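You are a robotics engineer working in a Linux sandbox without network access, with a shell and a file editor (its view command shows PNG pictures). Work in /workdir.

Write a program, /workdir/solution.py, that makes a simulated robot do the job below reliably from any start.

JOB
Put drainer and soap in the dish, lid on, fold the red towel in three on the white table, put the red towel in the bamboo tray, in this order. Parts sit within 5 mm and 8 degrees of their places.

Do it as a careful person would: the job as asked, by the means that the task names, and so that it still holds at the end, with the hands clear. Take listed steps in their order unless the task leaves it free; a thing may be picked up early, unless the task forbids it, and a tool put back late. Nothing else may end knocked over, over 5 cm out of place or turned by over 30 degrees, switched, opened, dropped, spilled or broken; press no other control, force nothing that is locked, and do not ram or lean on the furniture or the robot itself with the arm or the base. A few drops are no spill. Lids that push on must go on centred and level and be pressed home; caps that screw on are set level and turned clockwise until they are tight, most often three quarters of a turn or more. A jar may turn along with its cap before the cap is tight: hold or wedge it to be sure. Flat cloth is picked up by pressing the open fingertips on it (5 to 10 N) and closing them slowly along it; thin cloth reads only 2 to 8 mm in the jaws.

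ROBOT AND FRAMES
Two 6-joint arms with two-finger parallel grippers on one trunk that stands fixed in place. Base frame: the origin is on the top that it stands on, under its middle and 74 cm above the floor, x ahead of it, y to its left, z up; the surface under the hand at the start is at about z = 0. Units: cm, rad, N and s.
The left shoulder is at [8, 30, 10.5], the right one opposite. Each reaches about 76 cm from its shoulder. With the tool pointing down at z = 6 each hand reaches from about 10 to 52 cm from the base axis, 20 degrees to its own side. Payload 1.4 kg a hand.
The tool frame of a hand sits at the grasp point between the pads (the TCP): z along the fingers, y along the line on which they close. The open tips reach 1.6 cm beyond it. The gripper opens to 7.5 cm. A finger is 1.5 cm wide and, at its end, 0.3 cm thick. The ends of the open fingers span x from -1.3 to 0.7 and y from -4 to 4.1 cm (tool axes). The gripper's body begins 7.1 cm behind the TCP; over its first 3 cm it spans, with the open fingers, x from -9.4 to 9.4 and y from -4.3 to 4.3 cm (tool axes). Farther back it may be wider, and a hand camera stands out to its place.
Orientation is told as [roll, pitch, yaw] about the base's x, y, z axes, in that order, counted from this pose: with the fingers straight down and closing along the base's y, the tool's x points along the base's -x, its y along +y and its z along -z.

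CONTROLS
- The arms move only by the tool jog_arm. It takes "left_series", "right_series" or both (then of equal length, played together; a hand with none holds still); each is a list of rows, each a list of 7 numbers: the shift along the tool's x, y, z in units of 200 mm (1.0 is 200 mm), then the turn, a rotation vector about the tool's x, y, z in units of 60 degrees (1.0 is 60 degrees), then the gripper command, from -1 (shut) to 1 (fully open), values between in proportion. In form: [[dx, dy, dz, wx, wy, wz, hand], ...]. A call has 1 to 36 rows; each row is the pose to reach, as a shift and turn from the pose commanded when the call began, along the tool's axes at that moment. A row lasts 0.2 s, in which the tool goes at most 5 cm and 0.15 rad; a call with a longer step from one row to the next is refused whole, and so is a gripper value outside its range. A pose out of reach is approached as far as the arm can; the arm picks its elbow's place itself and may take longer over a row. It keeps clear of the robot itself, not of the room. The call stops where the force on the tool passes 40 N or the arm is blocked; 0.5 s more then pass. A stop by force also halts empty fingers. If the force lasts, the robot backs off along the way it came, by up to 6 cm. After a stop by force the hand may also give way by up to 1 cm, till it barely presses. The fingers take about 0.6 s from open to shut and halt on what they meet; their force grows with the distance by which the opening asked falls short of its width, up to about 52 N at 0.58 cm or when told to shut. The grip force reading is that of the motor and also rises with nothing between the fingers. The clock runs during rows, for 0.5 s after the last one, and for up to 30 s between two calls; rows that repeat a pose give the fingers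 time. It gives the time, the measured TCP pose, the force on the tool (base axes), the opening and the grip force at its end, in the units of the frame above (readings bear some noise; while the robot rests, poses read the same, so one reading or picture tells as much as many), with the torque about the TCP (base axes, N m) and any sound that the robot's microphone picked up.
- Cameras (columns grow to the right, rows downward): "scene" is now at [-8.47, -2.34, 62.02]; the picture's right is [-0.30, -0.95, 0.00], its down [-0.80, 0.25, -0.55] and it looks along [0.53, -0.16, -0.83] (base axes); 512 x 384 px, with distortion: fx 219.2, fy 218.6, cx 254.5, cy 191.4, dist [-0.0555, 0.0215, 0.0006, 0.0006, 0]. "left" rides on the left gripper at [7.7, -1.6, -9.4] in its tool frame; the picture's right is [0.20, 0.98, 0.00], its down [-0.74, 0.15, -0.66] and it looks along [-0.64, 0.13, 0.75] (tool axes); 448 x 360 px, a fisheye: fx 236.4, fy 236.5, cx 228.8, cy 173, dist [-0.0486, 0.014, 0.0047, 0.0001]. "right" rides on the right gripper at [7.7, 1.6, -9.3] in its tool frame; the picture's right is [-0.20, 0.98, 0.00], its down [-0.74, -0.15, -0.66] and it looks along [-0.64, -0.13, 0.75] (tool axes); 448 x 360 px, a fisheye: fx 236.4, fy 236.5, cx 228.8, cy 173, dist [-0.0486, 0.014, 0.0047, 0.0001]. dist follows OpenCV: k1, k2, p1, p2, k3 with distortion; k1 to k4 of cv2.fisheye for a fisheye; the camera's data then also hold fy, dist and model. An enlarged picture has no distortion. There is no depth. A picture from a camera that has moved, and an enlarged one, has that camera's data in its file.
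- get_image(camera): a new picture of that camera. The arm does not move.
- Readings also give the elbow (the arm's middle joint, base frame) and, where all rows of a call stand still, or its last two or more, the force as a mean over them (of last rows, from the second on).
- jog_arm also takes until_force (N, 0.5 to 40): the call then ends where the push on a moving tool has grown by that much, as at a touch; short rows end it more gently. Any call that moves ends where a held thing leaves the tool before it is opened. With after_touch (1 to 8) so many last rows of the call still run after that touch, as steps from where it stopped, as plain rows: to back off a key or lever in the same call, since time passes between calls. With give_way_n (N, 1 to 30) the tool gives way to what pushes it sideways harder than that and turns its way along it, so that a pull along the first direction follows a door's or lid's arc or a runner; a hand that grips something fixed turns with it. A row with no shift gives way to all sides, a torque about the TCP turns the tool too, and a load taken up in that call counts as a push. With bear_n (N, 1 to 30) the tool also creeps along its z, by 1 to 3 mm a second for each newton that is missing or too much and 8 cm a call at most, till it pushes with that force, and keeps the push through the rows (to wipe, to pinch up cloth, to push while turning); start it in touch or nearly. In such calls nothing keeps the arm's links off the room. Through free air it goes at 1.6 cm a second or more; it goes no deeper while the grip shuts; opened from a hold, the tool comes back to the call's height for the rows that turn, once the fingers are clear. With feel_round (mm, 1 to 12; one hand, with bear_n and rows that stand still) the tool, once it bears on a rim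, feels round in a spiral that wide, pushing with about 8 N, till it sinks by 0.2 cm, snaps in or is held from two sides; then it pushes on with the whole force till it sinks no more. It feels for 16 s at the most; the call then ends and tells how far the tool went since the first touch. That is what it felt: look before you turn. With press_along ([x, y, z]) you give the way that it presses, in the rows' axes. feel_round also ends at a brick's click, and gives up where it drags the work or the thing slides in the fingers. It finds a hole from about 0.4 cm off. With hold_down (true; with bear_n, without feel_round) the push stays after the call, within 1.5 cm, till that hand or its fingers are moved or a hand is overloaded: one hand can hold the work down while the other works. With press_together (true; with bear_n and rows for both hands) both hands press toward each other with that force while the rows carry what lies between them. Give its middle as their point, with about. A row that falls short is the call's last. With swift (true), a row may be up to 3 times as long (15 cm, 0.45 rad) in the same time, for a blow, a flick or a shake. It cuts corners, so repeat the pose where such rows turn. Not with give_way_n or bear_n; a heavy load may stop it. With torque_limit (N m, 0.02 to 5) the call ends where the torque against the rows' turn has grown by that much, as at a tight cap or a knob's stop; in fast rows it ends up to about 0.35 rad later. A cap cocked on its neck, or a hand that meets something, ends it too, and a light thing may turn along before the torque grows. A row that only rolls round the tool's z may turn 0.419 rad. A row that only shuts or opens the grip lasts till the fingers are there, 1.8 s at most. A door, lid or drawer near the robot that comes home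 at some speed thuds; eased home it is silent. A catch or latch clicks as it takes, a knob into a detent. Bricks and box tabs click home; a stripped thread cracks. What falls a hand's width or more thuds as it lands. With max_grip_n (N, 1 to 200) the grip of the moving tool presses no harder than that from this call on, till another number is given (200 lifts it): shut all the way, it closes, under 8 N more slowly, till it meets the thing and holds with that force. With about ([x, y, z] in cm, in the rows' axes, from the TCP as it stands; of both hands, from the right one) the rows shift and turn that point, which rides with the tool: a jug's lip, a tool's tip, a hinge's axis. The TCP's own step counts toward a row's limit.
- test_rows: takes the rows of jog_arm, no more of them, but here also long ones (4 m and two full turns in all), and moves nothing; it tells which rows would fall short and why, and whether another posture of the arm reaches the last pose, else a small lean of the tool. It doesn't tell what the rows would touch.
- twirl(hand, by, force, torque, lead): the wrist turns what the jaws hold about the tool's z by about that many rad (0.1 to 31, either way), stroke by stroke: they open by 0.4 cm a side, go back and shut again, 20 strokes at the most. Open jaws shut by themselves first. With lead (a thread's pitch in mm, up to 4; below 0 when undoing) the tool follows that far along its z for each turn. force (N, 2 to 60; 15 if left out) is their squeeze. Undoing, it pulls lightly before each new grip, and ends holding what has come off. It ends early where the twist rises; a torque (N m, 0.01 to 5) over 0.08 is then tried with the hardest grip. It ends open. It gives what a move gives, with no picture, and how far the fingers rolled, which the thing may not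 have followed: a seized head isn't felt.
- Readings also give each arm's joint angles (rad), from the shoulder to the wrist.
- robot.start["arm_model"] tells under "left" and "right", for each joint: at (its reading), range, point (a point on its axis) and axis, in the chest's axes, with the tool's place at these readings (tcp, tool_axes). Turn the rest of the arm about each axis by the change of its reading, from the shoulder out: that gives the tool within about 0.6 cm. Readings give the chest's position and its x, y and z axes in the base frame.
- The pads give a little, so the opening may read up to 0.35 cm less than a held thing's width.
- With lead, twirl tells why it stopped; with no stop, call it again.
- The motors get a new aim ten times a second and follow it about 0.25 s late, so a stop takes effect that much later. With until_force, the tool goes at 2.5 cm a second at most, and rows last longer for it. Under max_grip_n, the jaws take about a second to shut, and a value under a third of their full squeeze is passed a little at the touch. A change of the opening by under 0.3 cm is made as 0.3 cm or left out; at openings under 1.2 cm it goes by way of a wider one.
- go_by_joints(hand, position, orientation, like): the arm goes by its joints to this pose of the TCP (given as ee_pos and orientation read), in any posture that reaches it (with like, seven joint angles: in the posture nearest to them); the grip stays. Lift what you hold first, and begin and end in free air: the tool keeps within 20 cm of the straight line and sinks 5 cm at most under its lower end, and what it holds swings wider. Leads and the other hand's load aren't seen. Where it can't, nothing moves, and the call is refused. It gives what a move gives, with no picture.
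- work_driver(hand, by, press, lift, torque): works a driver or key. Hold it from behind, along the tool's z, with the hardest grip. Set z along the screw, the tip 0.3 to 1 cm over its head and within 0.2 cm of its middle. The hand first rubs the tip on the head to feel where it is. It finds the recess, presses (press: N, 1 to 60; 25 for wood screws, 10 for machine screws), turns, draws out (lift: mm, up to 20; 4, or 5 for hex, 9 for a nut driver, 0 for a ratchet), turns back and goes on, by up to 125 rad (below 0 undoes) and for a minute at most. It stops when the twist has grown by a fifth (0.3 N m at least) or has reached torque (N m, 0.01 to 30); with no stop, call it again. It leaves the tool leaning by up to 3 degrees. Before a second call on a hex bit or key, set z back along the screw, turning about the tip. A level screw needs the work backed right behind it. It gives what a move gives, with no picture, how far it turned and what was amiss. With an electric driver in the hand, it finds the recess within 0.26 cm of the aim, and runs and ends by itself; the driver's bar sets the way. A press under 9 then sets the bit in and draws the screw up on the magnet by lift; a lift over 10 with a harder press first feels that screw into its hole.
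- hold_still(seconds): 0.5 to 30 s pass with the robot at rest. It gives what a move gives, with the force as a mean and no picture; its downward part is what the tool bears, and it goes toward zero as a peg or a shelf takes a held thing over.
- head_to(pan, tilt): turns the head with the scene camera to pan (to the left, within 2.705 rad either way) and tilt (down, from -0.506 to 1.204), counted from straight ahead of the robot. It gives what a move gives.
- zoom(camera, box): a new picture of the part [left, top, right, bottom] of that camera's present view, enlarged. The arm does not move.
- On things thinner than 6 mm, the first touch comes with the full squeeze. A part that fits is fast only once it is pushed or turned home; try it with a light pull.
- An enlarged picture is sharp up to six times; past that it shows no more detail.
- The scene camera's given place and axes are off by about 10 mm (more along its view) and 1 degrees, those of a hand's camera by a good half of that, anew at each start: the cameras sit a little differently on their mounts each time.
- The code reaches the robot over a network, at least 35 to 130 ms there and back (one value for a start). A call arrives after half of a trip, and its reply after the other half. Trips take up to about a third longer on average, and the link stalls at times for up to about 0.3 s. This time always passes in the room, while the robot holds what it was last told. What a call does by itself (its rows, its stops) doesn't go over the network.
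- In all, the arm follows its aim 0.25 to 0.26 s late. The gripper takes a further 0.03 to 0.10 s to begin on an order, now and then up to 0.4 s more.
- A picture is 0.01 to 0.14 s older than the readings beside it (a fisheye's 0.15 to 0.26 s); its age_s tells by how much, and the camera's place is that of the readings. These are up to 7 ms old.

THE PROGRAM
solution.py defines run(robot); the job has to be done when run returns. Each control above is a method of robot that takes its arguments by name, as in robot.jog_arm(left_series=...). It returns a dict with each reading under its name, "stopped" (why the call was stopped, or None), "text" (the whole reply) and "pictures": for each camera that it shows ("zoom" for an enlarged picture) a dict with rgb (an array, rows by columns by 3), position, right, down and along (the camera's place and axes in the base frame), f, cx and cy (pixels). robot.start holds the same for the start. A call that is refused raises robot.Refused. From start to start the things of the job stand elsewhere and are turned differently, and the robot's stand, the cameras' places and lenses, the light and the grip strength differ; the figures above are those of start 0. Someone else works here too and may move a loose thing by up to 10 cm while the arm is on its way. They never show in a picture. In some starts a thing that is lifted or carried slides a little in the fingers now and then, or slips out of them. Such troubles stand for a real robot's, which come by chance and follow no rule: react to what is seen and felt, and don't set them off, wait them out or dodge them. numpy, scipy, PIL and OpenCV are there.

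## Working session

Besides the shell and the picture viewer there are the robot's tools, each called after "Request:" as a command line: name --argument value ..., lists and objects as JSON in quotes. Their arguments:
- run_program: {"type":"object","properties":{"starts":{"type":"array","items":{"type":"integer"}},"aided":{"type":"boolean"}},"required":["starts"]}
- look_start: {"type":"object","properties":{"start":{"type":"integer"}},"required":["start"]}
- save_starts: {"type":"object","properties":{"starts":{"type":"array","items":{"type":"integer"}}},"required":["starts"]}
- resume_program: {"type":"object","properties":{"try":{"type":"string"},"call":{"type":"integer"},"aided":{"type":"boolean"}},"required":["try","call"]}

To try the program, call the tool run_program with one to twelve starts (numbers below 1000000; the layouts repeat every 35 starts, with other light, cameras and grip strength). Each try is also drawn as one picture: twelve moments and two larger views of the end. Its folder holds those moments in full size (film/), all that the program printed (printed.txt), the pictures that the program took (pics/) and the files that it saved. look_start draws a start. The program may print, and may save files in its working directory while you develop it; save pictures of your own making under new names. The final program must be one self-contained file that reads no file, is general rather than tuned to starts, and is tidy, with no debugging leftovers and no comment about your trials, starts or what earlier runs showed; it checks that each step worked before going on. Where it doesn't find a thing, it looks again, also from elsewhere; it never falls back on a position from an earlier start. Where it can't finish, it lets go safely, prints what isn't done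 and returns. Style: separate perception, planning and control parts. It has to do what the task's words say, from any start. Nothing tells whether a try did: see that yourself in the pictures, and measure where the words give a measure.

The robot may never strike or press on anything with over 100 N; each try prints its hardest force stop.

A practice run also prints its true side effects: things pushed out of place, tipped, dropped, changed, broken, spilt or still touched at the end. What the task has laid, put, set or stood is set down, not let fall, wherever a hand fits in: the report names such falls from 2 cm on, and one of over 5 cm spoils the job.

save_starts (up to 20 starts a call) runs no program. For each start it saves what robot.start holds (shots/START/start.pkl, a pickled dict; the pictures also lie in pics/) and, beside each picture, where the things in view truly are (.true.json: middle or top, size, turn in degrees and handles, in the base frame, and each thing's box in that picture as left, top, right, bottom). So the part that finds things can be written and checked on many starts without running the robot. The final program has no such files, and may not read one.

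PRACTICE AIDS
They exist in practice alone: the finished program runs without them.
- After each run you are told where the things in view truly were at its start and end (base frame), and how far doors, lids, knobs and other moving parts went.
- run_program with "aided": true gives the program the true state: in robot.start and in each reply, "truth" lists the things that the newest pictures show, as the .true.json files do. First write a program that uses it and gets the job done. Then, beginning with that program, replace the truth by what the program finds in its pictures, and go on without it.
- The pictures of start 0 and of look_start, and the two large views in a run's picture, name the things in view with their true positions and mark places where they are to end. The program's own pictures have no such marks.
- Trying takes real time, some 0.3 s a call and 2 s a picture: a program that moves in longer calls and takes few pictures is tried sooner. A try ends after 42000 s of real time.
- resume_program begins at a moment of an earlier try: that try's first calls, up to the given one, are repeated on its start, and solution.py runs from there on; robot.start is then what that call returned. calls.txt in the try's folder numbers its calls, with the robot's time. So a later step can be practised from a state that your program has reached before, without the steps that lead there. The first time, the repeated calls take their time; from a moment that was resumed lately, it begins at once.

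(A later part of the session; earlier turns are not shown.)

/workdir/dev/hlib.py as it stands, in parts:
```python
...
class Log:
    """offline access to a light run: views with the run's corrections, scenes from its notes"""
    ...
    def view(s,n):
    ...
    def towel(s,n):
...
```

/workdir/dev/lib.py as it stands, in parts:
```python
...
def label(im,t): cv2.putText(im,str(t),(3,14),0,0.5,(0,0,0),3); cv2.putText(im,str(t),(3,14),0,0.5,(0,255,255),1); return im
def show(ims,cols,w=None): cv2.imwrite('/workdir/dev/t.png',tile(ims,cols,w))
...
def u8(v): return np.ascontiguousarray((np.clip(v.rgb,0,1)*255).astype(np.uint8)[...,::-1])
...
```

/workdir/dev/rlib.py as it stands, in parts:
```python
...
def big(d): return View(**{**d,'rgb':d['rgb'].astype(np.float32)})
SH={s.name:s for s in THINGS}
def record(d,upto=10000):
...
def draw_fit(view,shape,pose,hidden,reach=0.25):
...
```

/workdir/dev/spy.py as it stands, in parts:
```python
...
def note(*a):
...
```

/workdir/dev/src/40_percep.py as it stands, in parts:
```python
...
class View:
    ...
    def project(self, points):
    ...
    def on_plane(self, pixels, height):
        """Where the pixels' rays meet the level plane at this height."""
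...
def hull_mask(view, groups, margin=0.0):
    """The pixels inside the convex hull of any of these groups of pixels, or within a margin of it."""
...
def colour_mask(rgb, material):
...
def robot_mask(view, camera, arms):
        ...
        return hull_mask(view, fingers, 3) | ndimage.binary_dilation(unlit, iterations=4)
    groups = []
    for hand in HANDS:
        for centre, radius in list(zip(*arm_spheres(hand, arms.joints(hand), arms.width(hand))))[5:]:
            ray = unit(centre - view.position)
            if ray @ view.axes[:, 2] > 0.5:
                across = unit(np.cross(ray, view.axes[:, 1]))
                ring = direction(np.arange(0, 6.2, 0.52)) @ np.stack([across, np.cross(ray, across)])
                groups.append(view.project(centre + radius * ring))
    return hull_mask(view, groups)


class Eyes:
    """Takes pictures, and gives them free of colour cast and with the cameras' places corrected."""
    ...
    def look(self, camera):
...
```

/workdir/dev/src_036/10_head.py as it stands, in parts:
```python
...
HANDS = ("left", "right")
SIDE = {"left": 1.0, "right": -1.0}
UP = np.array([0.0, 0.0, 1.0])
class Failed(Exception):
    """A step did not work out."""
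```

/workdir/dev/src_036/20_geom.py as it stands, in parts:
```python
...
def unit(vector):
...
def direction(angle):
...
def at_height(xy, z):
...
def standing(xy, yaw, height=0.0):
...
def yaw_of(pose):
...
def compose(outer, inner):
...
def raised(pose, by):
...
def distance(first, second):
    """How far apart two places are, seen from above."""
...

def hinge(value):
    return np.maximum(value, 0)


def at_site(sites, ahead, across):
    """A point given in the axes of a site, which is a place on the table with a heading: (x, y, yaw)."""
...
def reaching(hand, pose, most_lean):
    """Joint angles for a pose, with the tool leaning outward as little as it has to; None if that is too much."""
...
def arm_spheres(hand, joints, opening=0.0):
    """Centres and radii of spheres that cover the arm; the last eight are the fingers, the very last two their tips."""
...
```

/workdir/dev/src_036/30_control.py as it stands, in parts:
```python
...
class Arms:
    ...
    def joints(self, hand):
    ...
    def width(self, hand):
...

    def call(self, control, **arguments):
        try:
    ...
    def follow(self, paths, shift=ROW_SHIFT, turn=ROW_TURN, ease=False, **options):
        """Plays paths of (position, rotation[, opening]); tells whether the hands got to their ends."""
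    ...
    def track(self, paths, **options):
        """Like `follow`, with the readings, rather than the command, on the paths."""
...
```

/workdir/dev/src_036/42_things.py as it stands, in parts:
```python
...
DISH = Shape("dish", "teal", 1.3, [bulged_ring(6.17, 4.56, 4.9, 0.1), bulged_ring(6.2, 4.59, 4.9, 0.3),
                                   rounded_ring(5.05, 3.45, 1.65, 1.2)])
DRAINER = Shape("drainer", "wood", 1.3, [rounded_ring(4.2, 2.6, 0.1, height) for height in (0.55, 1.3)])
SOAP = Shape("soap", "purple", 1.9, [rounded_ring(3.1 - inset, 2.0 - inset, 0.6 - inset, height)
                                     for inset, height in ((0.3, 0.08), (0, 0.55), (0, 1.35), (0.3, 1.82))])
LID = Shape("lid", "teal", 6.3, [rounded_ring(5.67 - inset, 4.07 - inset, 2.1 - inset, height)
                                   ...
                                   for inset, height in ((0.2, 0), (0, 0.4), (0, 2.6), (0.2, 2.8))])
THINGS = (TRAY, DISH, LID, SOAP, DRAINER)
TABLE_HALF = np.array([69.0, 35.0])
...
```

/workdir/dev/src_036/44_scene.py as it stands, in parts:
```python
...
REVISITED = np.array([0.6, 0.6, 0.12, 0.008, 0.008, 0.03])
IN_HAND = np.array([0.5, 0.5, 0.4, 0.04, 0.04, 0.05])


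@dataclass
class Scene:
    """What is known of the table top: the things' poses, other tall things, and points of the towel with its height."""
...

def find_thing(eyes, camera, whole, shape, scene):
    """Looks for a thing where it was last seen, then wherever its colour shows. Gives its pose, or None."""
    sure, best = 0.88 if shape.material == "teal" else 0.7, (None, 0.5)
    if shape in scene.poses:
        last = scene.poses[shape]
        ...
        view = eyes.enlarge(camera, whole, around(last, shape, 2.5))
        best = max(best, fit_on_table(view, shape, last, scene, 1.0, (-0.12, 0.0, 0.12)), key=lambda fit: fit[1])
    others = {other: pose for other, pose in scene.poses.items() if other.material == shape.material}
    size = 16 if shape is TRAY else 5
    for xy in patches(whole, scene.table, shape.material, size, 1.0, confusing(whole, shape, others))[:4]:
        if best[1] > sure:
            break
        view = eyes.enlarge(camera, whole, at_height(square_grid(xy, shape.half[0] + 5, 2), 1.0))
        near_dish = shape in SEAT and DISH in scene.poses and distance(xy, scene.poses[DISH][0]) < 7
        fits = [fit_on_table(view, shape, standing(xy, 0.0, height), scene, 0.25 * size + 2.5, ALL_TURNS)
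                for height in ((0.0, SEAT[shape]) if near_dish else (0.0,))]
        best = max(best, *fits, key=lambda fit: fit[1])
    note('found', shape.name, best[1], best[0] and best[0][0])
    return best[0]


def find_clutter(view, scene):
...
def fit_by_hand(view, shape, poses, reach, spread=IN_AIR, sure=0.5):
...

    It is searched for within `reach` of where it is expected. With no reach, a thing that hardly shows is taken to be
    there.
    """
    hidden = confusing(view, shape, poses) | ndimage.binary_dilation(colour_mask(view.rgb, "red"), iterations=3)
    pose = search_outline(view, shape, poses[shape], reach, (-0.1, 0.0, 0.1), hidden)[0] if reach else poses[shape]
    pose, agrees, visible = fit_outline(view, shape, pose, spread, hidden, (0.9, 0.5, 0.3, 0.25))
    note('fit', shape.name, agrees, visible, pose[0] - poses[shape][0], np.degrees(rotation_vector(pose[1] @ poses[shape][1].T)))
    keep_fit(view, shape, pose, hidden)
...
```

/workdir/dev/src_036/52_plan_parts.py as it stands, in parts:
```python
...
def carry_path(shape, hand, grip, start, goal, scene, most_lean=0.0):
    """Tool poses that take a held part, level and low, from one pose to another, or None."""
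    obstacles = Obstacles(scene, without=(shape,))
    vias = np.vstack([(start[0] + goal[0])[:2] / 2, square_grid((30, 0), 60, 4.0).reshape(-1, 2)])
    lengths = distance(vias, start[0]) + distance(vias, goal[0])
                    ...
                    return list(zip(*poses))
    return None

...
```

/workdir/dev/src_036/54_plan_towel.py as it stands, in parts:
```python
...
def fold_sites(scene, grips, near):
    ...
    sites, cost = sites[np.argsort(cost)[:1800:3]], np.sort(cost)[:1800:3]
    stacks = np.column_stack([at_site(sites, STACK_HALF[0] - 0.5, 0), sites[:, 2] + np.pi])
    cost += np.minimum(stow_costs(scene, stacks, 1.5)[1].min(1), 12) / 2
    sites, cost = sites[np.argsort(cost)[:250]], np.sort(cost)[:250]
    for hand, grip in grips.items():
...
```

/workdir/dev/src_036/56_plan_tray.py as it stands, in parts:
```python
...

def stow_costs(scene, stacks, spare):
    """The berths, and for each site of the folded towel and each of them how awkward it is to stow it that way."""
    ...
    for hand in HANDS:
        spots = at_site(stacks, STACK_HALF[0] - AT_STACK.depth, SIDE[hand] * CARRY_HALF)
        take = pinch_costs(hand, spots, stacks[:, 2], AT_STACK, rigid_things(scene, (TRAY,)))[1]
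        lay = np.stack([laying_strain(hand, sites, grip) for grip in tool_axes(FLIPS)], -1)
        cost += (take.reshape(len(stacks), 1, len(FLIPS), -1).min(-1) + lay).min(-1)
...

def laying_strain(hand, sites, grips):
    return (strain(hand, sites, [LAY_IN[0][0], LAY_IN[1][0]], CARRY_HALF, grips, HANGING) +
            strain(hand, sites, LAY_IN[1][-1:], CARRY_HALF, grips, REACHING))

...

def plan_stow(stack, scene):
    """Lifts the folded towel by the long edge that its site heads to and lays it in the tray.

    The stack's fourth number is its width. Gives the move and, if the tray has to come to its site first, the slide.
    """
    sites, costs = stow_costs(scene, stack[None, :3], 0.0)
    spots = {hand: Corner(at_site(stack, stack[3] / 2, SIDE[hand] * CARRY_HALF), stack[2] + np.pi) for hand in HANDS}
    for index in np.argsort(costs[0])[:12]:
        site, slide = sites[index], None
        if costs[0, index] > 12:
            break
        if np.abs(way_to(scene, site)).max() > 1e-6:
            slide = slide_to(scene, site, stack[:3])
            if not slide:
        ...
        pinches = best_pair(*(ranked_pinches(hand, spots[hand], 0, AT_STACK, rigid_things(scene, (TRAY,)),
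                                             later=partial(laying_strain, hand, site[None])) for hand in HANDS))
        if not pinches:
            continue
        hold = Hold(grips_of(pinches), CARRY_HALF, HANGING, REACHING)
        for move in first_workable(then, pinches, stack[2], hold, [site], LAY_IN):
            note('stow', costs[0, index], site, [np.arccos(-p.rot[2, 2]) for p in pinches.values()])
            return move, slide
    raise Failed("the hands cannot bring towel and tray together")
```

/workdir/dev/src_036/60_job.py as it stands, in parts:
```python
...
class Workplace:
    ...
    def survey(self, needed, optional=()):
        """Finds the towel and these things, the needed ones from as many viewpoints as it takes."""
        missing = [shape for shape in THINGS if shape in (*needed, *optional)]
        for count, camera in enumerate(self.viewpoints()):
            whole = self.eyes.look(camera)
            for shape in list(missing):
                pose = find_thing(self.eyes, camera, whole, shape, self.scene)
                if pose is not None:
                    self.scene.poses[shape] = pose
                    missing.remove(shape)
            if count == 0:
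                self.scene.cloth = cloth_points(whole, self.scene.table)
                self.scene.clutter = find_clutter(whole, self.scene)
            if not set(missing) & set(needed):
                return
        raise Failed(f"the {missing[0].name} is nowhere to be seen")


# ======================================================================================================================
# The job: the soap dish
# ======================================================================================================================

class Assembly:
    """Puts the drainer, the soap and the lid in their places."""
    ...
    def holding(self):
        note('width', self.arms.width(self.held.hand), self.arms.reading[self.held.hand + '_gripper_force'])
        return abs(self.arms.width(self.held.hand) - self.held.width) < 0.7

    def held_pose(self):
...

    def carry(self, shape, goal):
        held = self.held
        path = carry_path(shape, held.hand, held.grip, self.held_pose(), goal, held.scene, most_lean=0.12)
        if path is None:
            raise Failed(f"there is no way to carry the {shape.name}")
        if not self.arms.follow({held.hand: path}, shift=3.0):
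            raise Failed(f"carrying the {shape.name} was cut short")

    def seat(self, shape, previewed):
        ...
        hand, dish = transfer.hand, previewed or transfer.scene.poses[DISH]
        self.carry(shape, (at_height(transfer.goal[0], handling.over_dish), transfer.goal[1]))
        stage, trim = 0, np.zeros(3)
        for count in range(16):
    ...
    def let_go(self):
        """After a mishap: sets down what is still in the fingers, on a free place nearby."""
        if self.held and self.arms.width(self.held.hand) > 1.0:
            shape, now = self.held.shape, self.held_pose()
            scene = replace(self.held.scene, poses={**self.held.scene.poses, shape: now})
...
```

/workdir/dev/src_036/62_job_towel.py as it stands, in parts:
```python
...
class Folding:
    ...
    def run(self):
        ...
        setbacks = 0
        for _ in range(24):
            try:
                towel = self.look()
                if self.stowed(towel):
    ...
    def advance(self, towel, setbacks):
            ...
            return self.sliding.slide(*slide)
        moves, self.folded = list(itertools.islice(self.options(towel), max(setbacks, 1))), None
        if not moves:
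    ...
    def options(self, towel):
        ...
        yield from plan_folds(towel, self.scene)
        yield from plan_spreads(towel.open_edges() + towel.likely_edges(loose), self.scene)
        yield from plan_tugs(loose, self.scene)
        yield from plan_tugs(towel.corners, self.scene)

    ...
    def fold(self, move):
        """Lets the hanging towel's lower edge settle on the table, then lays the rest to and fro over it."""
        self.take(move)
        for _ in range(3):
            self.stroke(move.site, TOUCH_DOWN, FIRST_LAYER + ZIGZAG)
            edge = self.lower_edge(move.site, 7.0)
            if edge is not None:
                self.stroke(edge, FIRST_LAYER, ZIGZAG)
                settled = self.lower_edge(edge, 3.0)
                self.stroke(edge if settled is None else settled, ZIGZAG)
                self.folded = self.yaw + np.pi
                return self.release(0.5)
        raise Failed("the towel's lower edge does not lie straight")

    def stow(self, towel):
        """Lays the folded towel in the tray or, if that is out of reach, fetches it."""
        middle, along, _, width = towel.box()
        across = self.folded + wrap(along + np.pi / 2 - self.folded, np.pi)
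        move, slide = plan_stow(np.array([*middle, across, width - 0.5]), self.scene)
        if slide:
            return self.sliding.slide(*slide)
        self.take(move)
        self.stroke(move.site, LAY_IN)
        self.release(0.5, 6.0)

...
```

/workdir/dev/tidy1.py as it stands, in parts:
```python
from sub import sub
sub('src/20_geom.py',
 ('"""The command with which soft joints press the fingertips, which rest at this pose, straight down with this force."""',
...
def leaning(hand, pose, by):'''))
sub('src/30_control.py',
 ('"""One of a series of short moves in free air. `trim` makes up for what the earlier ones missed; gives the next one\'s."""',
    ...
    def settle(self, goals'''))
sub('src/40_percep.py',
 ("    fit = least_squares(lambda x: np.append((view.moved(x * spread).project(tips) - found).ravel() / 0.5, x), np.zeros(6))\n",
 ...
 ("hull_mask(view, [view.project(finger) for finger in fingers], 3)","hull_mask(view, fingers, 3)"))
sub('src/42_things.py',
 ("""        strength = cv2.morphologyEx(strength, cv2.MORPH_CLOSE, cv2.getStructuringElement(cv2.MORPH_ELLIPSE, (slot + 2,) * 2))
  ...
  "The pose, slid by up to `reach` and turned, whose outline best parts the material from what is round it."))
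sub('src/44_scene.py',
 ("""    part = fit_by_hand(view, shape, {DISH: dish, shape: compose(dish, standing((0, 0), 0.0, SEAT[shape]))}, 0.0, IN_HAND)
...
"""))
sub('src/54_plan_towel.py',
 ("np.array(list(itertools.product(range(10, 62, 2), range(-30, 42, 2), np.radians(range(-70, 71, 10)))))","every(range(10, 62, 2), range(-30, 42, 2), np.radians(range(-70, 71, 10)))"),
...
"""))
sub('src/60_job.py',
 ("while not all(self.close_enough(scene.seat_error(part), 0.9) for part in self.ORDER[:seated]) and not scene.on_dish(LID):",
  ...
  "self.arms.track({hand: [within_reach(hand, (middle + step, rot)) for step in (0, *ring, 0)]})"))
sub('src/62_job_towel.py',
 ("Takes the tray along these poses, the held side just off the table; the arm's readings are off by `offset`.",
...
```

```bash
cd /workdir/dev && cat ../runs/03[456]_start*/out.txt | grep " width " | awk '{print int($5/3)*3}' | sort -n | uniq -c | paste -s; grep -n "width\|fit lid\|failed\| ! " ../runs/036_start558/out.txt | sed -n 14,34p | cut -c1-200; python3 - <<'E'
from sub import sub
sub('src/40_percep.py',('''    groups = []
    for hand in HANDS:
        for centre, radius in list(zip(*arm_spheres(hand, arms.joints(hand), arms.width(hand))))[5:]:
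            ray = unit(centre - view.position)
            if ray @ view.axes[:, 2] > 0.5:
                across = unit(np.cross(ray, view.axes[:, 1]))
                ring = direction(np.arange(0, 6.2, 0.52)) @ np.stack([across, np.cross(ray, across)])
                groups.append(view.project(centre + radius * ring))
    return hull_mask(view, groups)
''','''    groups = []
    for hand in HANDS:
        rings = []
        for centre, radius in list(zip(*arm_spheres(hand, arms.joints(hand), arms.width(hand))))[5:]:
            ray = unit(centre - view.position)
            if ray @ view.axes[:, 2] > 0.5:
                across = unit(np.cross(ray, view.axes[:, 1]))
                ring = direction(np.arange(0, 6.2, 0.52)) @ np.stack([across, np.cross(ray, across)])
                rings.append(view.project(centre + radius * ring))
                groups.append(np.concatenate(rings[-2:]))
    return hull_mask(view, groups)
'''))
sub('src/42_things.py',('THINGS = (TRAY, DISH, LID, SOAP, DRAINER)','THINGS = (TRAY, LID, DISH, SOAP, DRAINER)'))
sub('src/44_scene.py',('''IN_HAND = np.array([0.5, 0.5, 0.4, 0.04, 0.04, 0.05])
''','''IN_HAND = np.array([0.5, 0.5, 0.4, 0.04, 0.04, 0.05])
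# The share of its outline that has to agree before a thing can't be mistaken; the lid's is much like the dish's.
BEYOND_DOUBT = {TRAY: 0.7, LID: 0.95, DISH: 0.85, SOAP: 0.8, DRAINER: 0.7}
NOT_SEEN = (None, 0.5)
'''),('''    """Looks for a thing where it was last seen, then wherever its colour shows. Gives its pose, or None."""
    sure, best = 0.88 if shape.material == "teal" else 0.7, (None, 0.5)
''','''    """Looks for a thing where it was last seen, then wherever its colour shows. Gives its pose and a score."""
    best = NOT_SEEN
'''),('''        best = max(best, fit_on_table(view, shape, last, scene, 1.0, (-0.12, 0.0, 0.12)), key=lambda fit: fit[1])
''','''        pose, score = fit_on_table(view, shape, last, scene, 1.0, (-0.12, 0.0, 0.12))
        best = best_fit(best, (pose, score + 0.1 * (score > 0.55 and distance(pose[0], last[0]) < 1.5)))
'''),('''        if best[1] > sure:
''','''        if best[1] > BEYOND_DOUBT[shape]:
'''),('''        fits = [fit_on_table(view, shape, standing(xy, 0.0, height), scene, 0.25 * size + 2.5, ALL_TURNS)
                for height in ((0.0, SEAT[shape]) if near_dish else (0.0,))]
        best = max(best, *fits, key=lambda fit: fit[1])
    note('found', shape.name, best[1], best[0] and best[0][0])
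    return best[0]
''','''        fit = best_fit(*(fit_on_table(view, shape, standing(xy, 0.0, height), scene, 0.25 * size + 2.5, ALL_TURNS)
                         for height in ((0.0, SEAT[shape]) if near_dish else (0.0,))))
        best = best_fit(best, fit, fit_on_table(view, shape, fit[0], scene, 2.5, ALL_TURNS + 0.09))
    note('found', shape.name, best[1], best[0] and best[0][0])
    return best
'''),('''def find_thing(''','''def best_fit(*fits):
    return max(fits, key=lambda fit: fit[1])


def find_thing('''),
('''    It is searched for within `reach` of where it is expected. With no reach, a thing that hardly shows is taken to be
    there.
    """
    hidden = confusing(view, shape, poses) | ndimage.binary_dilation(colour_mask(view.rgb, "red"), iterations=3)
    pose = search_outline(view, shape, poses[shape], reach, (-0.1, 0.0, 0.1), hidden)[0] if reach else poses[shape]
    pose, agrees, visible = fit_outline(view, shape, pose, spread, hidden, (0.9, 0.5, 0.3, 0.25))
''','''    It is searched for within `reach` of where it is expected; if it may lie askew on other things, also higher up. With
    no reach, a thing that hardly shows is taken to be there.
    """
    def fit_near(pose, reach, turn):
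        if reach:
            pose, _ = search_outline(view, shape, pose, reach, np.arange(-turn, turn + 0.01, 0.1), hidden)
        return fit_outline(view, shape, pose, spread, hidden, (0.9, 0.5, 0.3, 0.25))

    hidden = confusing(view, shape, poses) | ndimage.binary_dilation(colour_mask(view.rgb, "red"), iterations=3)
    fit = fit_near(poses[shape], reach, 0.1)
    if reach and spread is ASKEW and fit[1] < 0.85:
        higher = (fit_near(raised(poses[shape], by), reach + by, 0.4) for by in (0.5, 1.5, 2.5, 3.5))
        fit = best_fit(fit, *(other for other in higher if other[2] > 0.25))
    pose, agrees, visible = fit
'''))
sub('src/60_job.py',('''        """Finds the towel and these things, the needed ones from as many viewpoints as it takes."""
        missing = [shape for shape in THINGS if shape in (*needed, *optional)]
        for count, camera in enumerate(self.viewpoints()):
            whole = self.eyes.look(camera)
            for shape in list(missing):
                pose = find_thing(self.eyes, camera, whole, shape, self.scene)
                if pose is not None:
                    self.scene.poses[shape] = pose
                    missing.remove(shape)
            if count == 0:
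                self.scene.cloth = cloth_points(whole, self.scene.table)
                self.scene.clutter = find_clutter(whole, self.scene)
            if not set(missing) & set(needed):
                return
        raise Failed(f"the {missing[0].name} is nowhere to be seen")
''','''        """Finds the towel and these things, the needed ones from as many viewpoints as it takes.

        A doubtful sighting of a needed thing counts only if it is the best from three viewpoints.
        """
        scene, doubtful = self.scene, {shape: NOT_SEEN for shape in THINGS if shape in (*needed, *optional)}
        for count, camera in enumerate(self.viewpoints(), 1):
            whole = self.eyes.look(camera)
            for shape in list(doubtful):
                doubtful[shape] = best_fit(doubtful[shape], find_thing(self.eyes, camera, whole, shape, scene))
                if doubtful[shape][1] > BEYOND_DOUBT[shape]:
                    scene.poses[shape], _ = doubtful.pop(shape)
                    doubtful.update({other: NOT_SEEN for other in doubtful if other.material == shape.material})
            if count == 1:
                overview, scene.cloth = whole, cloth_points(whole, scene.table)
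            sighted = {shape: pose for shape, (pose, _) in doubtful.items() if pose}
            missing = [shape for shape in needed if shape in doubtful and (count < 3 or shape not in sighted)]
            scene.poses.update({} if missing else sighted)
            scene.clutter = find_clutter(overview, scene)
            if not missing:
                return
        raise Failed(f"the {missing[0].name} is nowhere to be seen")
'''),('''        return abs(self.arms.width(self.held.hand) - self.held.width) < 0.7
''','''        return self.arms.squeezes(self.held.hand) and abs(self.arms.width(self.held.hand) - self.held.width) < 0.7
'''),('''        if self.held and self.arms.width(self.held.hand) > 1.0:
''','''        if self.held and self.arms.squeezes(self.held.hand):
'''),('''    def carry(self, shape, goal):
        held = self.held
        path = carry_path(shape, held.hand, held.grip, self.held_pose(), goal, held.scene, most_lean=0.12)
        if path is None:
            raise Failed(f"there is no way to carry the {shape.name}")
        if not self.arms.follow({held.hand: path}, shift=3.0):
''','''    def carry(self, shape, *goals):
        """Takes the held part to the first of these poses that it can get to."""
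        held = self.held
        path = next(filter(None, (carry_path(shape, held.hand, held.grip, self.held_pose(), goal, held.scene, 0.12)
                                  for goal in goals if reaching(held.hand, compose(goal, held.grip), 0.12) is not None)),
                    None)
        if path is None:
            raise Failed(f"there is no way to carry the {shape.name}")
        if not self.arms.track({held.hand: path}, shift=3.0):
'''),('''        self.carry(shape, (at_height(transfer.goal[0], handling.over_dish), transfer.goal[1]))
''','''        spare = [(dish[0] + (handling.over_dish + by) * UP, transfer.goal[1]) for by in (1.4, 0.7, 0.0)]
        self.carry(shape, *spare, (at_height(transfer.goal[0], handling.over_dish), transfer.goal[1]))
'''))
sub('src/30_control.py',('''    def call(self''','''    def squeezes(self, hand):
        """Whether the fingers press on something thicker than cloth."""
        return self.width(hand) > 1.0 and self.reading[f"{hand}_gripper_force"] > 1.5

    def call(self'''))
E
grep -n "next(filter" src/*.py | cut -c1-170
```

```text
      5 0	      1 15	     88 18	    434 21	    192 24	      5 27	      4 30	      6 33	      2 36	      1 42	      4 45
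73:85 62s/157 width 2.14 21.80
74:87 63s/160 width 2.20 0.10
75:87 63s/160 fit lid 0.00 0.32 [0.0,0.0,0.0] [0.0,0.0,0.0]
76:87 63s/160 failed the lid is not where it should be
77:88 64s/162 ! jog_arm stopped in row 1 (right hand): the held thing left the tool; the commanded pose is now the measured one 
86:111 82s/197 fit lid 1.00 0.59 [-0.77,0.34,0.08] [0.94,1.92,-1.31]
87:113 83s/199 fit lid 0.92 0.52 [0.29,0.02,-0.03] [-0.35,0.85,-0.63]
89:115 86s/204 width 2.13 21.00
90:117 87s/207 width 2.13 20.60
91:117 87s/207 fit lid 1.00 0.39 [0.12,0.03,0.32] [0.14,-0.88,-0.12]
92:118 89s/211 ! jog_arm stopped in row 7 (right hand): the held thing left the tool; the commanded pose is now the measured one 
93:118 89s/211 failed carrying the lid was cut short
119:237 170s/398 failed no hand can move the drainer
150:365 261s/619 failed the drainer is not where it should be
176:483 345s/819 failed no hand can move the drainer
206:610 436s/1057 failed the drainer is not where it should be
236:737 529s/1294 failed the drainer is not where it should be
265:862 623s/1526 failed the drainer is not where it should be
294:985 716s/1729 failed the drainer is not where it should be
320:1101 800s/1916 failed no hand can move the drainer
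346:1215 881s/2101 failed no hand can move the drainer
src/52_plan_parts.py:120:    return next(filter(None, (transfer_among(shape, flatter, into_dish) for flatter in scenes)), None)
src/56_plan_tray.py:134:    return next(filter(None, (slide_to(scene, site) for site in sites[best[cost[best] < cost[now] - 3]])), None)
src/60_job.py:249:        path = next(filter(None, (carry_path(shape, held.hand, held.grip, self.held_pose(), goal, held.scene, 0.12)
```

```bash
cd /workdir; ls runs/036_start558 | grep -v jpg | head -20; grep -il "fell\|fall" runs/*/*.txt runs/*/*.json 2>/dev/null | head; cat runs/03[3456]_start*/out.txt | grep -c "left the tool"
```

```text
calls.txt
film
film.png
log.pkl
out.txt
pics
printed.txt
solution.py
runs/004_start0/printed.txt
9
```

```bash
cd /workdir; grep -B3 "left the tool" runs/03[3456]_start*/out.txt | grep "left the\|fit\|relative" | cut -c6-150
```

```text
033_start100/out.txt-84 73s/154 fit lid 1.00 0.36 [-0.16,0.28,0.16] [0.84,0.39,-0.03]
033_start100/out.txt:85 76s/159 ! jog_arm stopped in row 6 (right hand): the held thing left the tool; the commanded pose is now the measured one
033_start99/out.txt:146 135s/333 ! jog_arm stopped in row 5 (right hand): the held thing left the tool; the commanded pose is now the measured on
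033_start99/out.txt:156 155s/467 ! jog_arm stopped in row 26 (right hand): the held thing left the tool; the commanded pose is now the measured o
034_start528/out.txt-20 16s/44 fit drainer 0.95 0.69 [0.03,-0.01,0.03] [0.39,0.0,-0.14]
034_start528/out.txt:21 19s/51 ! jog_arm stopped in row 6 (right hand): the held thing left the tool; the commanded pose is now the measured one 
034_start535/out.txt-64 45s/123 fit soap 1.00 0.76 [-0.01,-0.08,0.2] [1.48,-0.93,-0.42]
034_start535/out.txt:65 46s/125 ! jog_arm stopped in row 1 (right hand): the held thing left the tool; the commanded pose is now the measured one
035_start537/out.txt-43 35s/89 fit soap 1.00 1.00 [0.07,-0.05,-0.01] [-0.53,-1.08,0.65]
035_start537/out.txt:46 40s/98 ! jog_arm stopped in row 2 (right hand): the held thing left the tool; the commanded pose is now the measured one 
035_start540/out.txt-53 49s/134 fit soap 0.78 0.62 [0.22,-0.21,-0.02] [2.8,2.62,0.56]
035_start540/out.txt:54 51s/137 ! jog_arm stopped in row 1 (right hand): the held thing left the tool; the commanded pose is now the measured one
036_start558/out.txt-87 63s/160 fit lid 0.00 0.32 [0.0,0.0,0.0] [0.0,0.0,0.0]
036_start558/out.txt:88 64s/162 ! jog_arm stopped in row 1 (right hand): the held thing left the tool; the commanded pose is now the measured one
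036_start558/out.txt-117 87s/207 fit lid 1.00 0.39 [0.12,0.03,0.32] [0.14,-0.88,-0.12]
036_start558/out.txt:118 89s/211 ! jog_arm stopped in row 7 (right hand): the held thing left the tool; the commanded pose is now the measured on
```

```bash
cd /workdir/dev && python3 - <<'E'
from sub import sub
sub('src/20_geom.py',('''def hinge(''','''def first_found(results):
    """The first result that is not None, or None."""
    return next((result for result in results if result is not None), None)


def hinge('''))
sub('src/52_plan_parts.py',('next(filter(None, (transfer_among(shape, flatter, into_dish) for flatter in scenes)), None)','first_found(transfer_among(shape, flatter, into_dish) for flatter in scenes)'),
('''    obstacles = Obstacles(scene, without=(shape,))
    vias =''','''    if reaching(hand, compose(goal, grip), most_lean) is None:
        return None
    obstacles = Obstacles(scene, without=(shape,))
    vias ='''))
sub('src/56_plan_tray.py',('next(filter(None, (slide_to(scene, site) for site in sites[best[cost[best] < cost[now] - 3]])), None)','first_found(slide_to(scene, site) for site in sites[best[cost[best] < cost[now] - 3]])'),
('def stow_costs(scene, stacks, spare):','def stow_costs(scene, stacks, spare, half=CARRY_HALF):'),
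('STACK_HALF[0] - AT_STACK.depth, SIDE[hand] * CARRY_HALF)','STACK_HALF[0] - AT_STACK.depth, SIDE[hand] * half)'),
('laying_strain(hand, sites, grip) for','laying_strain(hand, sites, half, grip) for'),
('''def laying_strain(hand, sites, grips):
    return (strain(hand, sites, [LAY_IN[0][0], LAY_IN[1][0]], CARRY_HALF, grips, HANGING) +
            strain(hand, sites, LAY_IN[1][-1:], CARRY_HALF, grips, REACHING))''','''def laying_strain(hand, sites, half, grips):
    return (strain(hand, sites, [LAY_IN[0][0], LAY_IN[1][0]], half, grips, HANGING) +
            strain(hand, sites, LAY_IN[1][-1:], half, grips, REACHING))'''),
('''def plan_stow(stack, scene):
    """Lifts the folded towel by the long edge that its site heads to and lays it in the tray.

    The stack's fourth number is its width. Gives the move and, if the tray has to come to its site first, the slide.
    """
    sites, costs = stow_costs(scene, stack[None, :3], 0.0)
    spots = {hand: Corner(at_site(stack, stack[3] / 2, SIDE[hand] * CARRY_HALF), stack[2] + np.pi) for hand in HANDS}
''','''def plan_stow(stack, scene):
    """Lifts the folded towel by the long edge that its site heads to and lays it in the tray.

    The stack's fourth number is its width. Gives the move and, if the tray has to come to its site first, the slide; or
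    None if it can't be done, however far apart the hands take hold.
    """
    return first_found(stow_by(stack, scene, CARRY_HALF + change) for change in (0.0, -1.5, 1.5, 3.0))


def stow_by(stack, scene, half):
    sites, costs = stow_costs(scene, stack[None, :3], 0.0, half)
    spots = {hand: Corner(at_site(stack, stack[3] / 2, SIDE[hand] * half), stack[2] + np.pi) for hand in HANDS}
'''),('partial(laying_strain, hand, site[None]))','partial(laying_strain, hand, site[None], half))'),
('Hold(grips_of(pinches), CARRY_HALF, HANGING, REACHING)','Hold(grips_of(pinches), half, HANGING, REACHING)'),
("note('stow', costs","note('stow', half, costs"),
('''    raise Failed("the hands cannot bring towel and tray together")''','''    return None'''))
sub('src/54_plan_towel.py',('''    stacks = np.column_stack([at_site(sites, STACK_HALF[0] - 0.5, 0), sites[:, 2] + np.pi])
    cost += np.minimum(stow_costs(scene, stacks, 1.5)[1].min(1), 12) / 2
''','''    cost += np.minimum(cost_after_fold(scene, sites, 1.5), 12) / 2
'''))
sub('src/56_plan_tray.py',('''def laying_strain(''','''def cost_after_fold(scene, sites, spare):
    """For each site of the towel's lowest edge, how awkward it is to stow the towel once it is folded there."""
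    stacks = np.column_stack([at_site(sites, STACK_HALF[0] - 0.5, 0), sites[:, 2] + np.pi])
    return stow_costs(scene, stacks, spare)[1].min(1)


def laying_strain('''))
sub('src/60_job.py',('''        path = next(filter(None, (carry_path(shape, held.hand, held.grip, self.held_pose(), goal, held.scene, 0.12)
                                  for goal in goals if reaching(held.hand, compose(goal, held.grip), 0.12) is not None)),
                    None)
''','''        path = first_found(carry_path(shape, held.hand, held.grip, self.held_pose(), goal, held.scene, most_lean=0.12)
                           for goal in goals)
'''),('(1.4, 0.7, 0.0)','(1.0, 0.5, 0.0)'))
E
for f in ../runs/03[456]_start*/out.txt; do echo -n "${f:8:12} "; grep "lower edge" $f | head -1 | awk '{printf "%s %s ",$5,$6}'; grep " stow " $f | awk '{printf "%s ", $4}'; echo; done | paste - -; python3 t52.py 036_start551 >/dev/null 2>&1; cat t52.py
```

```text
034_start525 [32.0,-6.0,-0.17] [30.9,-6.35,-0.16] 4.23 0.42 	034_start526 [22.0,14.0,-0.52] [19.25,11.45,-0.49] 4.51 0.96 
034_start527 [30.0,10.0,-0.7] [30.2,9.5,-0.69] 5.33 1.98 	034_start528 [34.0,4.0,-0.17] [34.3,4.95,-0.19] 5.65 2.27 
034_start529 [30.0,-4.0,0.17] [28.55,-3.15,0.16] 5.10 1.40 	034_start530 [34.0,-8.0,0.17] [34.25,-7.7,0.19] 3.40 0.47 
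034_start531 [24.0,-2.0,0.0] [21.05,-2.65,0.06] 4.07 1.54 	034_start532 [32.0,-2.0,0.17] [30.9,-1.5,0.16] 4.57 1.56 
034_start533 [34.0,-10.0,0.17] [34.8,-6.65,0.25] 3.76 0.60 	034_start534 [20.0,2.0,-0.7] [19.25,2.35,-0.64] 4.96 1.28 
034_start535 [30.0,-6.0,-0.17] [28.9,-6.55,-0.18] 4.05 0.61 	034_start536 [32.0,0.0,0.17] [30.95,2.5,0.07] 11.78 4.57 
035_start537 [34.0,4.0,-0.35] [33.7,3.95,-0.32] 5.02 1.84 	035_start538 [22.0,6.0,-0.7] [21.55,3.8,-0.69] 4.67 1.44 
035_start539 [24.0,26.0,-0.17] [23.45,21.6,0.01] 3.85 1.79 	035_start540 [24.0,24.0,-0.35] [24.9,24.6,-0.39] 6.89 2.15 
035_start541 [32.0,-10.0,0.17] [32.7,-9.15,0.14] 3.48 0.62 	035_start542 [28.0,-4.0,0.17] [26.45,-3.7,0.19] 4.30 1.33 
035_start543 [32.0,6.0,-0.35] [30.5,6.75,-0.32] 6.68 3.00 	035_start544 [30.0,-8.0,0.17] [27.95,-4.4,0.17] 4.76 1.16 
035_start545 [30.0,-6.0,0.0] [29.1,-4.3,0.01] 4.13 0.68 	035_start546 [30.0,-8.0,0.17] [28.25,-7.05,0.22] 4.11 0.57 
035_start547 [34.0,0.0,-0.17] [33.65,-0.8,-0.15] 4.48 1.28 	035_start548 [32.0,-8.0,-0.17] [29.8,-11.2,-0.14] 3.64 0.36 
036_start540 	036_start549 
036_start550 [28.0,-10.0,0.17] [26.15,-10.25,0.22] 3.44 0.45 0.45 	036_start551 [26.0,30.0,-0.17] [28.9,34.75,-0.32] 
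036_start552 [34.0,-8.0,0.0] [33.05,-6.4,-0.05] 3.48 0.64 	036_start553 [28.0,6.0,-0.7] [25.15,3.05,-0.65] 4.93 1.64 
036_start554 [32.0,4.0,0.0] [31.9,5.1,0.01] 6.09 2.88 	036_start555 [30.0,-8.0,0.0] [30.85,-7.9,0.03] 3.99 0.38 
036_start556 [22.0,22.0,-0.35] [22.7,20.85,-0.36] 5.16 1.38 	036_start557 [30.0,-6.0,0.17] [29.85,-6.6,0.22] 3.91 0.94 
036_start558 	036_start559 [32.0,-6.0,-0.17] [32.65,-5.65,-0.1] 3.77 0.57 
exec(open('/workdir/dev/lib.py').read())
ims=[]
for d in sorted(glob.glob(f'/workdir/runs/{sys.argv[1]}_start*')):
    fs=sorted(glob.glob(d+'/*_towel.jpg'))
    for f in (fs[-3],fs[-1]): ims.append(label(cv2.imread(f),d.split('start')[-1]))
show(ims,6,300)
```

```bash
cd /workdir/dev && python3 - <<'E'
from sub import sub
sub('src/62_job_towel.py',('''        for _ in range(24):
            try:
                towel''','''        for _ in range(32):
            try:
                towel'''),
('max(setbacks, 1))), None','max(setbacks % 5, 1))), None'),
('''        yield from plan_spreads(towel.open_edges() + towel.likely_edges(loose), self.scene)
        yield from plan_tugs(loose, self.scene)
''','''        yield from plan_spreads(towel.likely_edges(loose), self.scene)
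        yield from plan_tugs(loose, self.scene)
        yield from plan_spreads(towel.open_edges(), self.scene)
'''),
('''        """Lets the hanging towel's lower edge settle on the table, then lays the rest to and fro over it."""
        self.take(move)
        for _ in range(3):
            self.stroke(move.site, TOUCH_DOWN, FIRST_LAYER + ZIGZAG)
            edge = self.lower_edge(move.site, 7.0)
            if edge is not None:
                self.stroke(edge, FIRST_LAYER, ZIGZAG)
                settled = self.lower_edge(edge, 3.0)
                self.stroke(edge if settled is None else settled, ZIGZAG)
                self.folded = self.yaw + np.pi
                return self.release(0.5)
        raise Failed("the towel's lower edge does not lie straight")
''','''        """Lets the hanging towel's lower edge settle on the table, then lays the rest to and fro over it."""
        self.take(move)
        edge = self.touch_down(move.site)
        self.stroke(edge, FIRST_LAYER, ZIGZAG)
        settled = self.lower_edge(edge, 3.0)
        self.stroke(edge if settled is None else settled, ZIGZAG)
        self.folded = self.yaw + np.pi
        self.release(0.5)

    def touch_down(self, site):
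        """Gives the site where the lower edge lands. Tries again if it lies crooked, or badly for the next step."""
        aim = site
        for tries_left in (3, 2, 1, 0):
            self.stroke(aim, TOUCH_DOWN, FIRST_LAYER + ZIGZAG)
            edge = self.lower_edge(aim, 7.0)
            if edge is not None:
                planned, actual = cost_after_fold(self.scene, np.array([site, edge]), 0.5)
                note('touch down', planned, actual)
                if actual < planned + 3 or tries_left < 2:
                    return edge
                aim = aim + 0.6 * (site - edge)
        raise Failed("the towel's lower edge does not lie straight")
'''),
('''        move, slide = plan_stow(np.array([*middle, across, width - 0.5]), self.scene)
        if slide:
''','''        move, slide = plan_stow(np.array([*middle, across, width - 0.5]), self.scene) or (None, None)
        if move is None:
            raise Failed("the hands cannot bring towel and tray together")
        if slide:
'''))
sub('src/62_job_towel.py',(''' or (None, None)
        if move is None:
            raise Failed("the hands cannot bring towel and tray together")
''','''
'''))
sub('src/56_plan_tray.py',('''the slide; or
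    None if it can't be done, however far apart the hands take hold.
    """
    return first_found(stow_by(stack, scene, CARRY_HALF + change) for change in (0.0, -1.5, 1.5, 3.0))
''','''the slide.
    """
    plan = first_found(stow_by(stack, scene, CARRY_HALF + change) for change in (0.0, -1.5, 1.5, 3.0))
    if plan is None:
        raise Failed("the hands cannot bring towel and tray together")
    return plan
'''),('''def stow_by(stack, scene, half):
''','''def stow_by(stack, scene, half):
    """The same with the left hand so far to the left of the stack's middle and the other opposite; or None."""
'''))
E
cat >> t57.py <<'E'
import time
def note(*a): print(*a)
t0=time.time(); plan_stow(stack,sc); print(time.time()-t0)
t0=time.time(); print(cost_after_fold(sc,np.array([[26,30,-.17],[28.9,34.75,-.32]]),0.5),time.time()-t0)
E
python3 t57.py | tail -4; ls ../runs/036_start551/*_towel.jpg | wc -l; python3 - <<'E'
exec(open('/workdir/dev/lib.py').read())
fs=sorted(glob.glob('/workdir/runs/036_start551/*_towel.jpg'))
show([label(cv2.imread(f),os.path.basename(f)[:4]) for f in fs],6,260)
E
grep "pinch\|failed" ../runs/036_start551/out.txt | cut -c1-70 | paste - - | tail -22
```

```text
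right [28.17 23.53] 57.937445248790745 1.7993390353457321 1.0199999999999996
stow -13.0 6.104447748475042 [58.5  13.    2.69] [np.float64(0.22330745949001382), np.float64(0.5353515564625096)]
2.416621208190918
[5.24 6.09] 0.3652818202972412
24
42 36s/88 failed the soap is not where it should be	110 95s/232 pinch left [39.73,27.0] 0.09 0.05
111 105s/247 pinch right [48.47,8.4] 0.51 1.71	129 148s/451 pinch left [21.38,21.52] 0.09 1.22
130 155s/460 pinch right [44.97,12.75] 0.51 23.75	148 194s/654 pinch left [27.06,18.44] 0.09 0.55
164 234s/821 pinch left [56.64,24.24] 0.41 0.64	165 242s/833 pinch right [45.77,14.9] 0.70 1.53
183 278s/1021 pinch left [52.32,33.37] 0.13 0.27	184 290s/1036 pinch right [42.76,8.84] 0.51 0.75
208 337s/1272 failed the hands cannot bring towel and tray together	213 337s/1278 failed the hands cannot bring towel and tray together
218 337s/1283 failed the hands cannot bring towel and tray together	223 337s/1288 failed the hands cannot bring towel and tray together
228 337s/1293 failed the hands cannot bring towel and tray together	233 337s/1313 pinch right [27.49,22.48] 0.51 2.11
249 394s/1501 pinch left [43.82,38.37] 0.09 0.05	265 430s/1629 pinch left [48.01,21.18] 0.22 0.35
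266 438s/1637 pinch right [49.03,7.4] 0.70 1.62	284 475s/1790 pinch left [50.71,29.71] 0.13 0.11
300 510s/1902 pinch left [52.7,14.77] 0.41 1.01	301 518s/1911 pinch right [42.97,11.37] 0.51 1.74
319 556s/2069 pinch left [38.21,23.37] 0.09 0.05	335 592s/2171 pinch left [51.09,15.28] 0.22 0.21
351 627s/2282 pinch left [41.11,29.14] 0.22 0.25	352 636s/2289 pinch right [43.24,16.18] 0.70 1.94
370 673s/2446 pinch left [36.94,22.34] 0.09 0.05	386 709s/2538 pinch left [45.06,28.25] 0.22 0.25
387 717s/2544 pinch right [45.91,9.98] 0.51 1.02	405 758s/2726 pinch left [43.87,45.91] 0.09 0.05
421 798s/2930 pinch left [42.72,33.15] 0.09 0.05	422 807s/2943 pinch right [50.68,10.97] 0.70 1.53
440 845s/3173 pinch left [39.63,37.38] 0.09 0.05	454 870s/3299 failed the towel has slipped or caught
461 875s/3326 pinch left [35.4,50.78] 0.09 0.05	
```

View /workdir/dev/t.png

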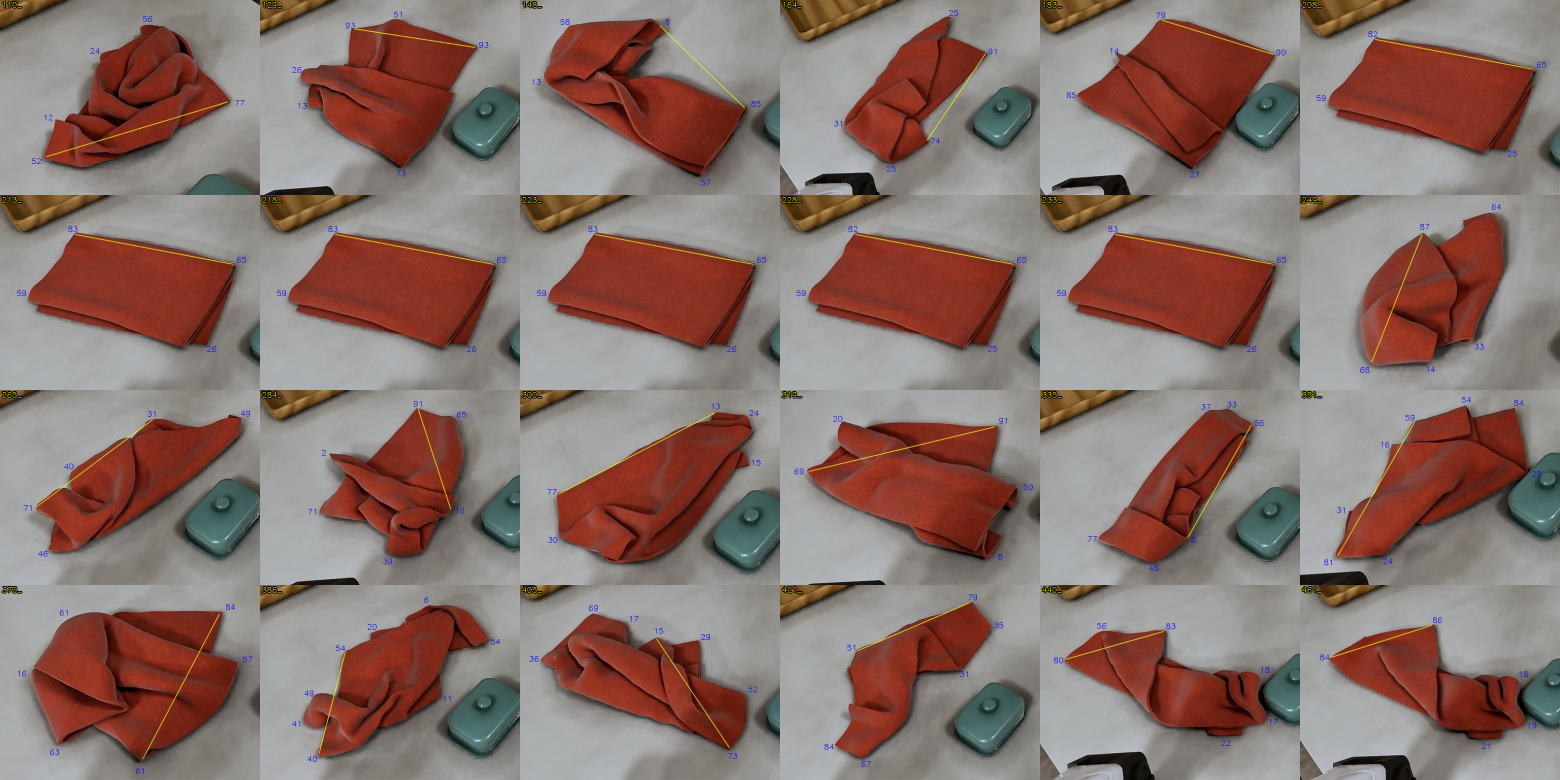

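```bash
cd /workdir/dev && for f in ../runs/03[3456]_start*/out.txt; do echo -n "${f:10:1}${f:17:3}:"; awk '/ pinch /{n++} /lower edge/{exit} END{printf "%d ",n}' $f; done; echo
cat > t65.py <<'E'
import os; os.environ['SRC']='src_036'
exec(open('/workdir/dev/rlib.py').read())
rec,k=record('036_start540',420); print(k); pickle.dump([r for r in rec if r['shape']=='lid' and np.allclose(r['spread'],ASKEW)],open('/tmp/askew.pkl','wb'))
E
python3 t65.py; cat > t66.py <<'E'
exec(open('/workdir/dev/rlib.py').read())
def note(*a): print(*a)
ims=[]
for r in pickle.load(open('/tmp/askew.pkl','rb'))[:3]:
    v=big(r['view']); poses={SH[k]:p for k,p in r['poses'].items()}
    try: p=fit_by_hand(v,LID,poses,r['reach'],ASKEW,r['sure'])
    except Failed: p=poses[LID]
    ims.append(label(draw_fit(v,LID,p,confusing(v,LID,poses)),r['n']))
if ims: show(ims,3,400)
E
python3 t66.py
cat > t67.py <<'E'
exec(open('/workdir/dev/hlib.py').read())
import re
from multiprocessing import Pool
def job(d):
    L=Log(d); first={}
    for l in L.out:
        m=re.match(r'(\d+) \S+ found (\w+) (\S+) \[(.*)\]',l)
        if m and m[2] not in first: first[m[2]]=(int(m[1]),np.array(eval(m[4])))
    n=7
    whole=L.view(7); vs=[]
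    while L.log[n][1]=='zoom': n+=1; vs.append(L.view(n))
    class E:
        def enlarge(s,c,w,P):
            m=np.reshape(P,(-1,3)).mean(0); v=min(vs,key=lambda v:distance(v.on_plane(np.array(v.rgb.shape[1::-1])/2,0),m))
            return v if distance(v.on_plane(np.array(v.rgb.shape[1::-1])/2,0),m)<7 else w
    sc=Scene(L.table); out=[]
    for s in THINGS:
        p,q=find_thing(E(),'scene',whole,s,sc)
        if q>BEYOND_DOUBT[s]: sc.poses[s]=p
        e=distance(p[0],first[s.name][1]) if p else 99
        if q<=BEYOND_DOUBT[s] or e>0.4: out.append('%s %.2f %.1f'%(s.name,q,e))
    return d[2]+d[-3:],out
if __name__=='__main__':
    with Pool(2) as p:
        for r in p.map(job,[os.path.basename(d) for d in sorted(glob.glob('/workdir/runs/03[456]_start*'))]):
            if r[1]: print(*r)
E
time python3 t67.py
```

```text
3100:6 3102:7 3104:4 381/:5 386/:8 388/:8 390/:9 393/:5 395/:10 397/:10 398/:10 399/:9 4525:4 4526:4 4527:4 4528:4 4529:4 4530:4 4531:4 4532:4 4533:4 4534:4 4535:23 4536:4 5537:4 5538:4 5539:4 5540:4 5541:4 5542:4 5543:4 5544:4 5545:4 5546:4 5547:4 5548:4 6540:0 6549:0 6550:4 6551:9 6552:4 6553:4 6554:4 6555:4 6556:4 6557:4 6558:0 6559:4 
144
4533 ['soap 0.71 0.0']
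4535 ['dish 0.80 0.0']
5544 ['lid 0.94 0.0']
6549 ['lid 1.00 2.3']
6555 ['dish 0.78 0.1']
6558 ['dish 0.64 0.0']
real	1m2.459s
user	1m47.219s
sys	0m3.027s
```

```bash
cd /workdir/dev && grep -B12 -m1 "failed the lid is not" ../runs/036_start540/out.txt | cut -c1-120; grep "found soap\|found dish 0.[6-9]\|found dish 1" ../runs/036_start540/out.txt | awk '$1<260' | tail -3; grep "failed the lid is not" ../runs/036_start540/out.txt | head -3
```

```text
176 159s/412 width 2.12 23.00
176 159s/412 fit lid 1.00 0.33 [-0.07,0.32,-0.45] [0.85,0.83,1.67]
176 159s/412 fit dish 1.00 0.50 [-0.19,0.4,0.0] [-0.0,-0.01,-0.99]
176 159s/412 relative [0.23,-0.01,2.51] -0.14 true None
180 165s/431 fit lid 0.59 0.39 [-0.05,1.09,0.64] [0.55,-0.53,2.75]
180 165s/431 fit dish 0.98 0.55 [0.17,0.06,0.02] [-0.02,-0.0,0.03]
180 165s/431 SITS lid [0.62,0.87,1.08] 0.86 true None
183 169s/440 found dish 0.98 [33.12,-3.87,-0.0]
186 169s/443 found lid 0.81 [34.9,-3.15,0.5]
186 169s/443 seat error lid [1.77,0.72,-0.13] None None
186 169s/453 plan lid right 0.00 2.00 False
188 183s/480 fit lid 0.40 0.49 [-2.25,1.91,0.88] [0.97,-4.06,-0.55]
188 183s/480 failed the lid is not where it should be
239 299s/764 found dish 0.96 [33.12,-3.88,-0.0]
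247 317s/817 found dish 0.98 [33.13,-3.88,-0.0]
255 336s/872 found dish 0.96 [33.12,-3.88,-0.0]
188 183s/480 failed the lid is not where it should be
196 202s/527 failed the lid is not where it should be
204 220s/574 failed the lid is not where it should be
```

```bash
cd /workdir/dev && cat > t66.py <<'E'
exec(open('/workdir/dev/rlib.py').read()); exec(open('/workdir/dev/hlib.py').read().split('\n',1)[1])
L=Log('036_start540')
def note(*a): print(*a)
sc=Scene(L.table); z=L.view(183)
sc.poses[DISH]=fit_on_table(z,DISH,standing((33.1,-3.9),0),sc,2,ALL_TURNS)[0]
sc.poses[LID]=standing((34.9,-3.15),yaw_of(sc.poses[DISH])-0.13,0.5)
ims=[u8(z)]
for n in (188,196):
    v=L.view(n)
    try: p=fit_by_hand(v,LID,sc.poses,2.0,ASKEW)
    except Failed: p=sc.poses[LID]
    ims.append(label(draw_fit(v,LID,p,confusing(v,LID,sc.poses)),n))
show(ims,3,380)
E
python3 t66.py
```

```text
fit lid 1.0 0.4791666666666667 [-1.96  2.3   1.75] [ 9.39 -7.82  3.83]
fit lid 0.9787234042553191 0.4895833333333333 [-1.97  2.34  1.83] [ 9.72 -8.54  3.27]
```

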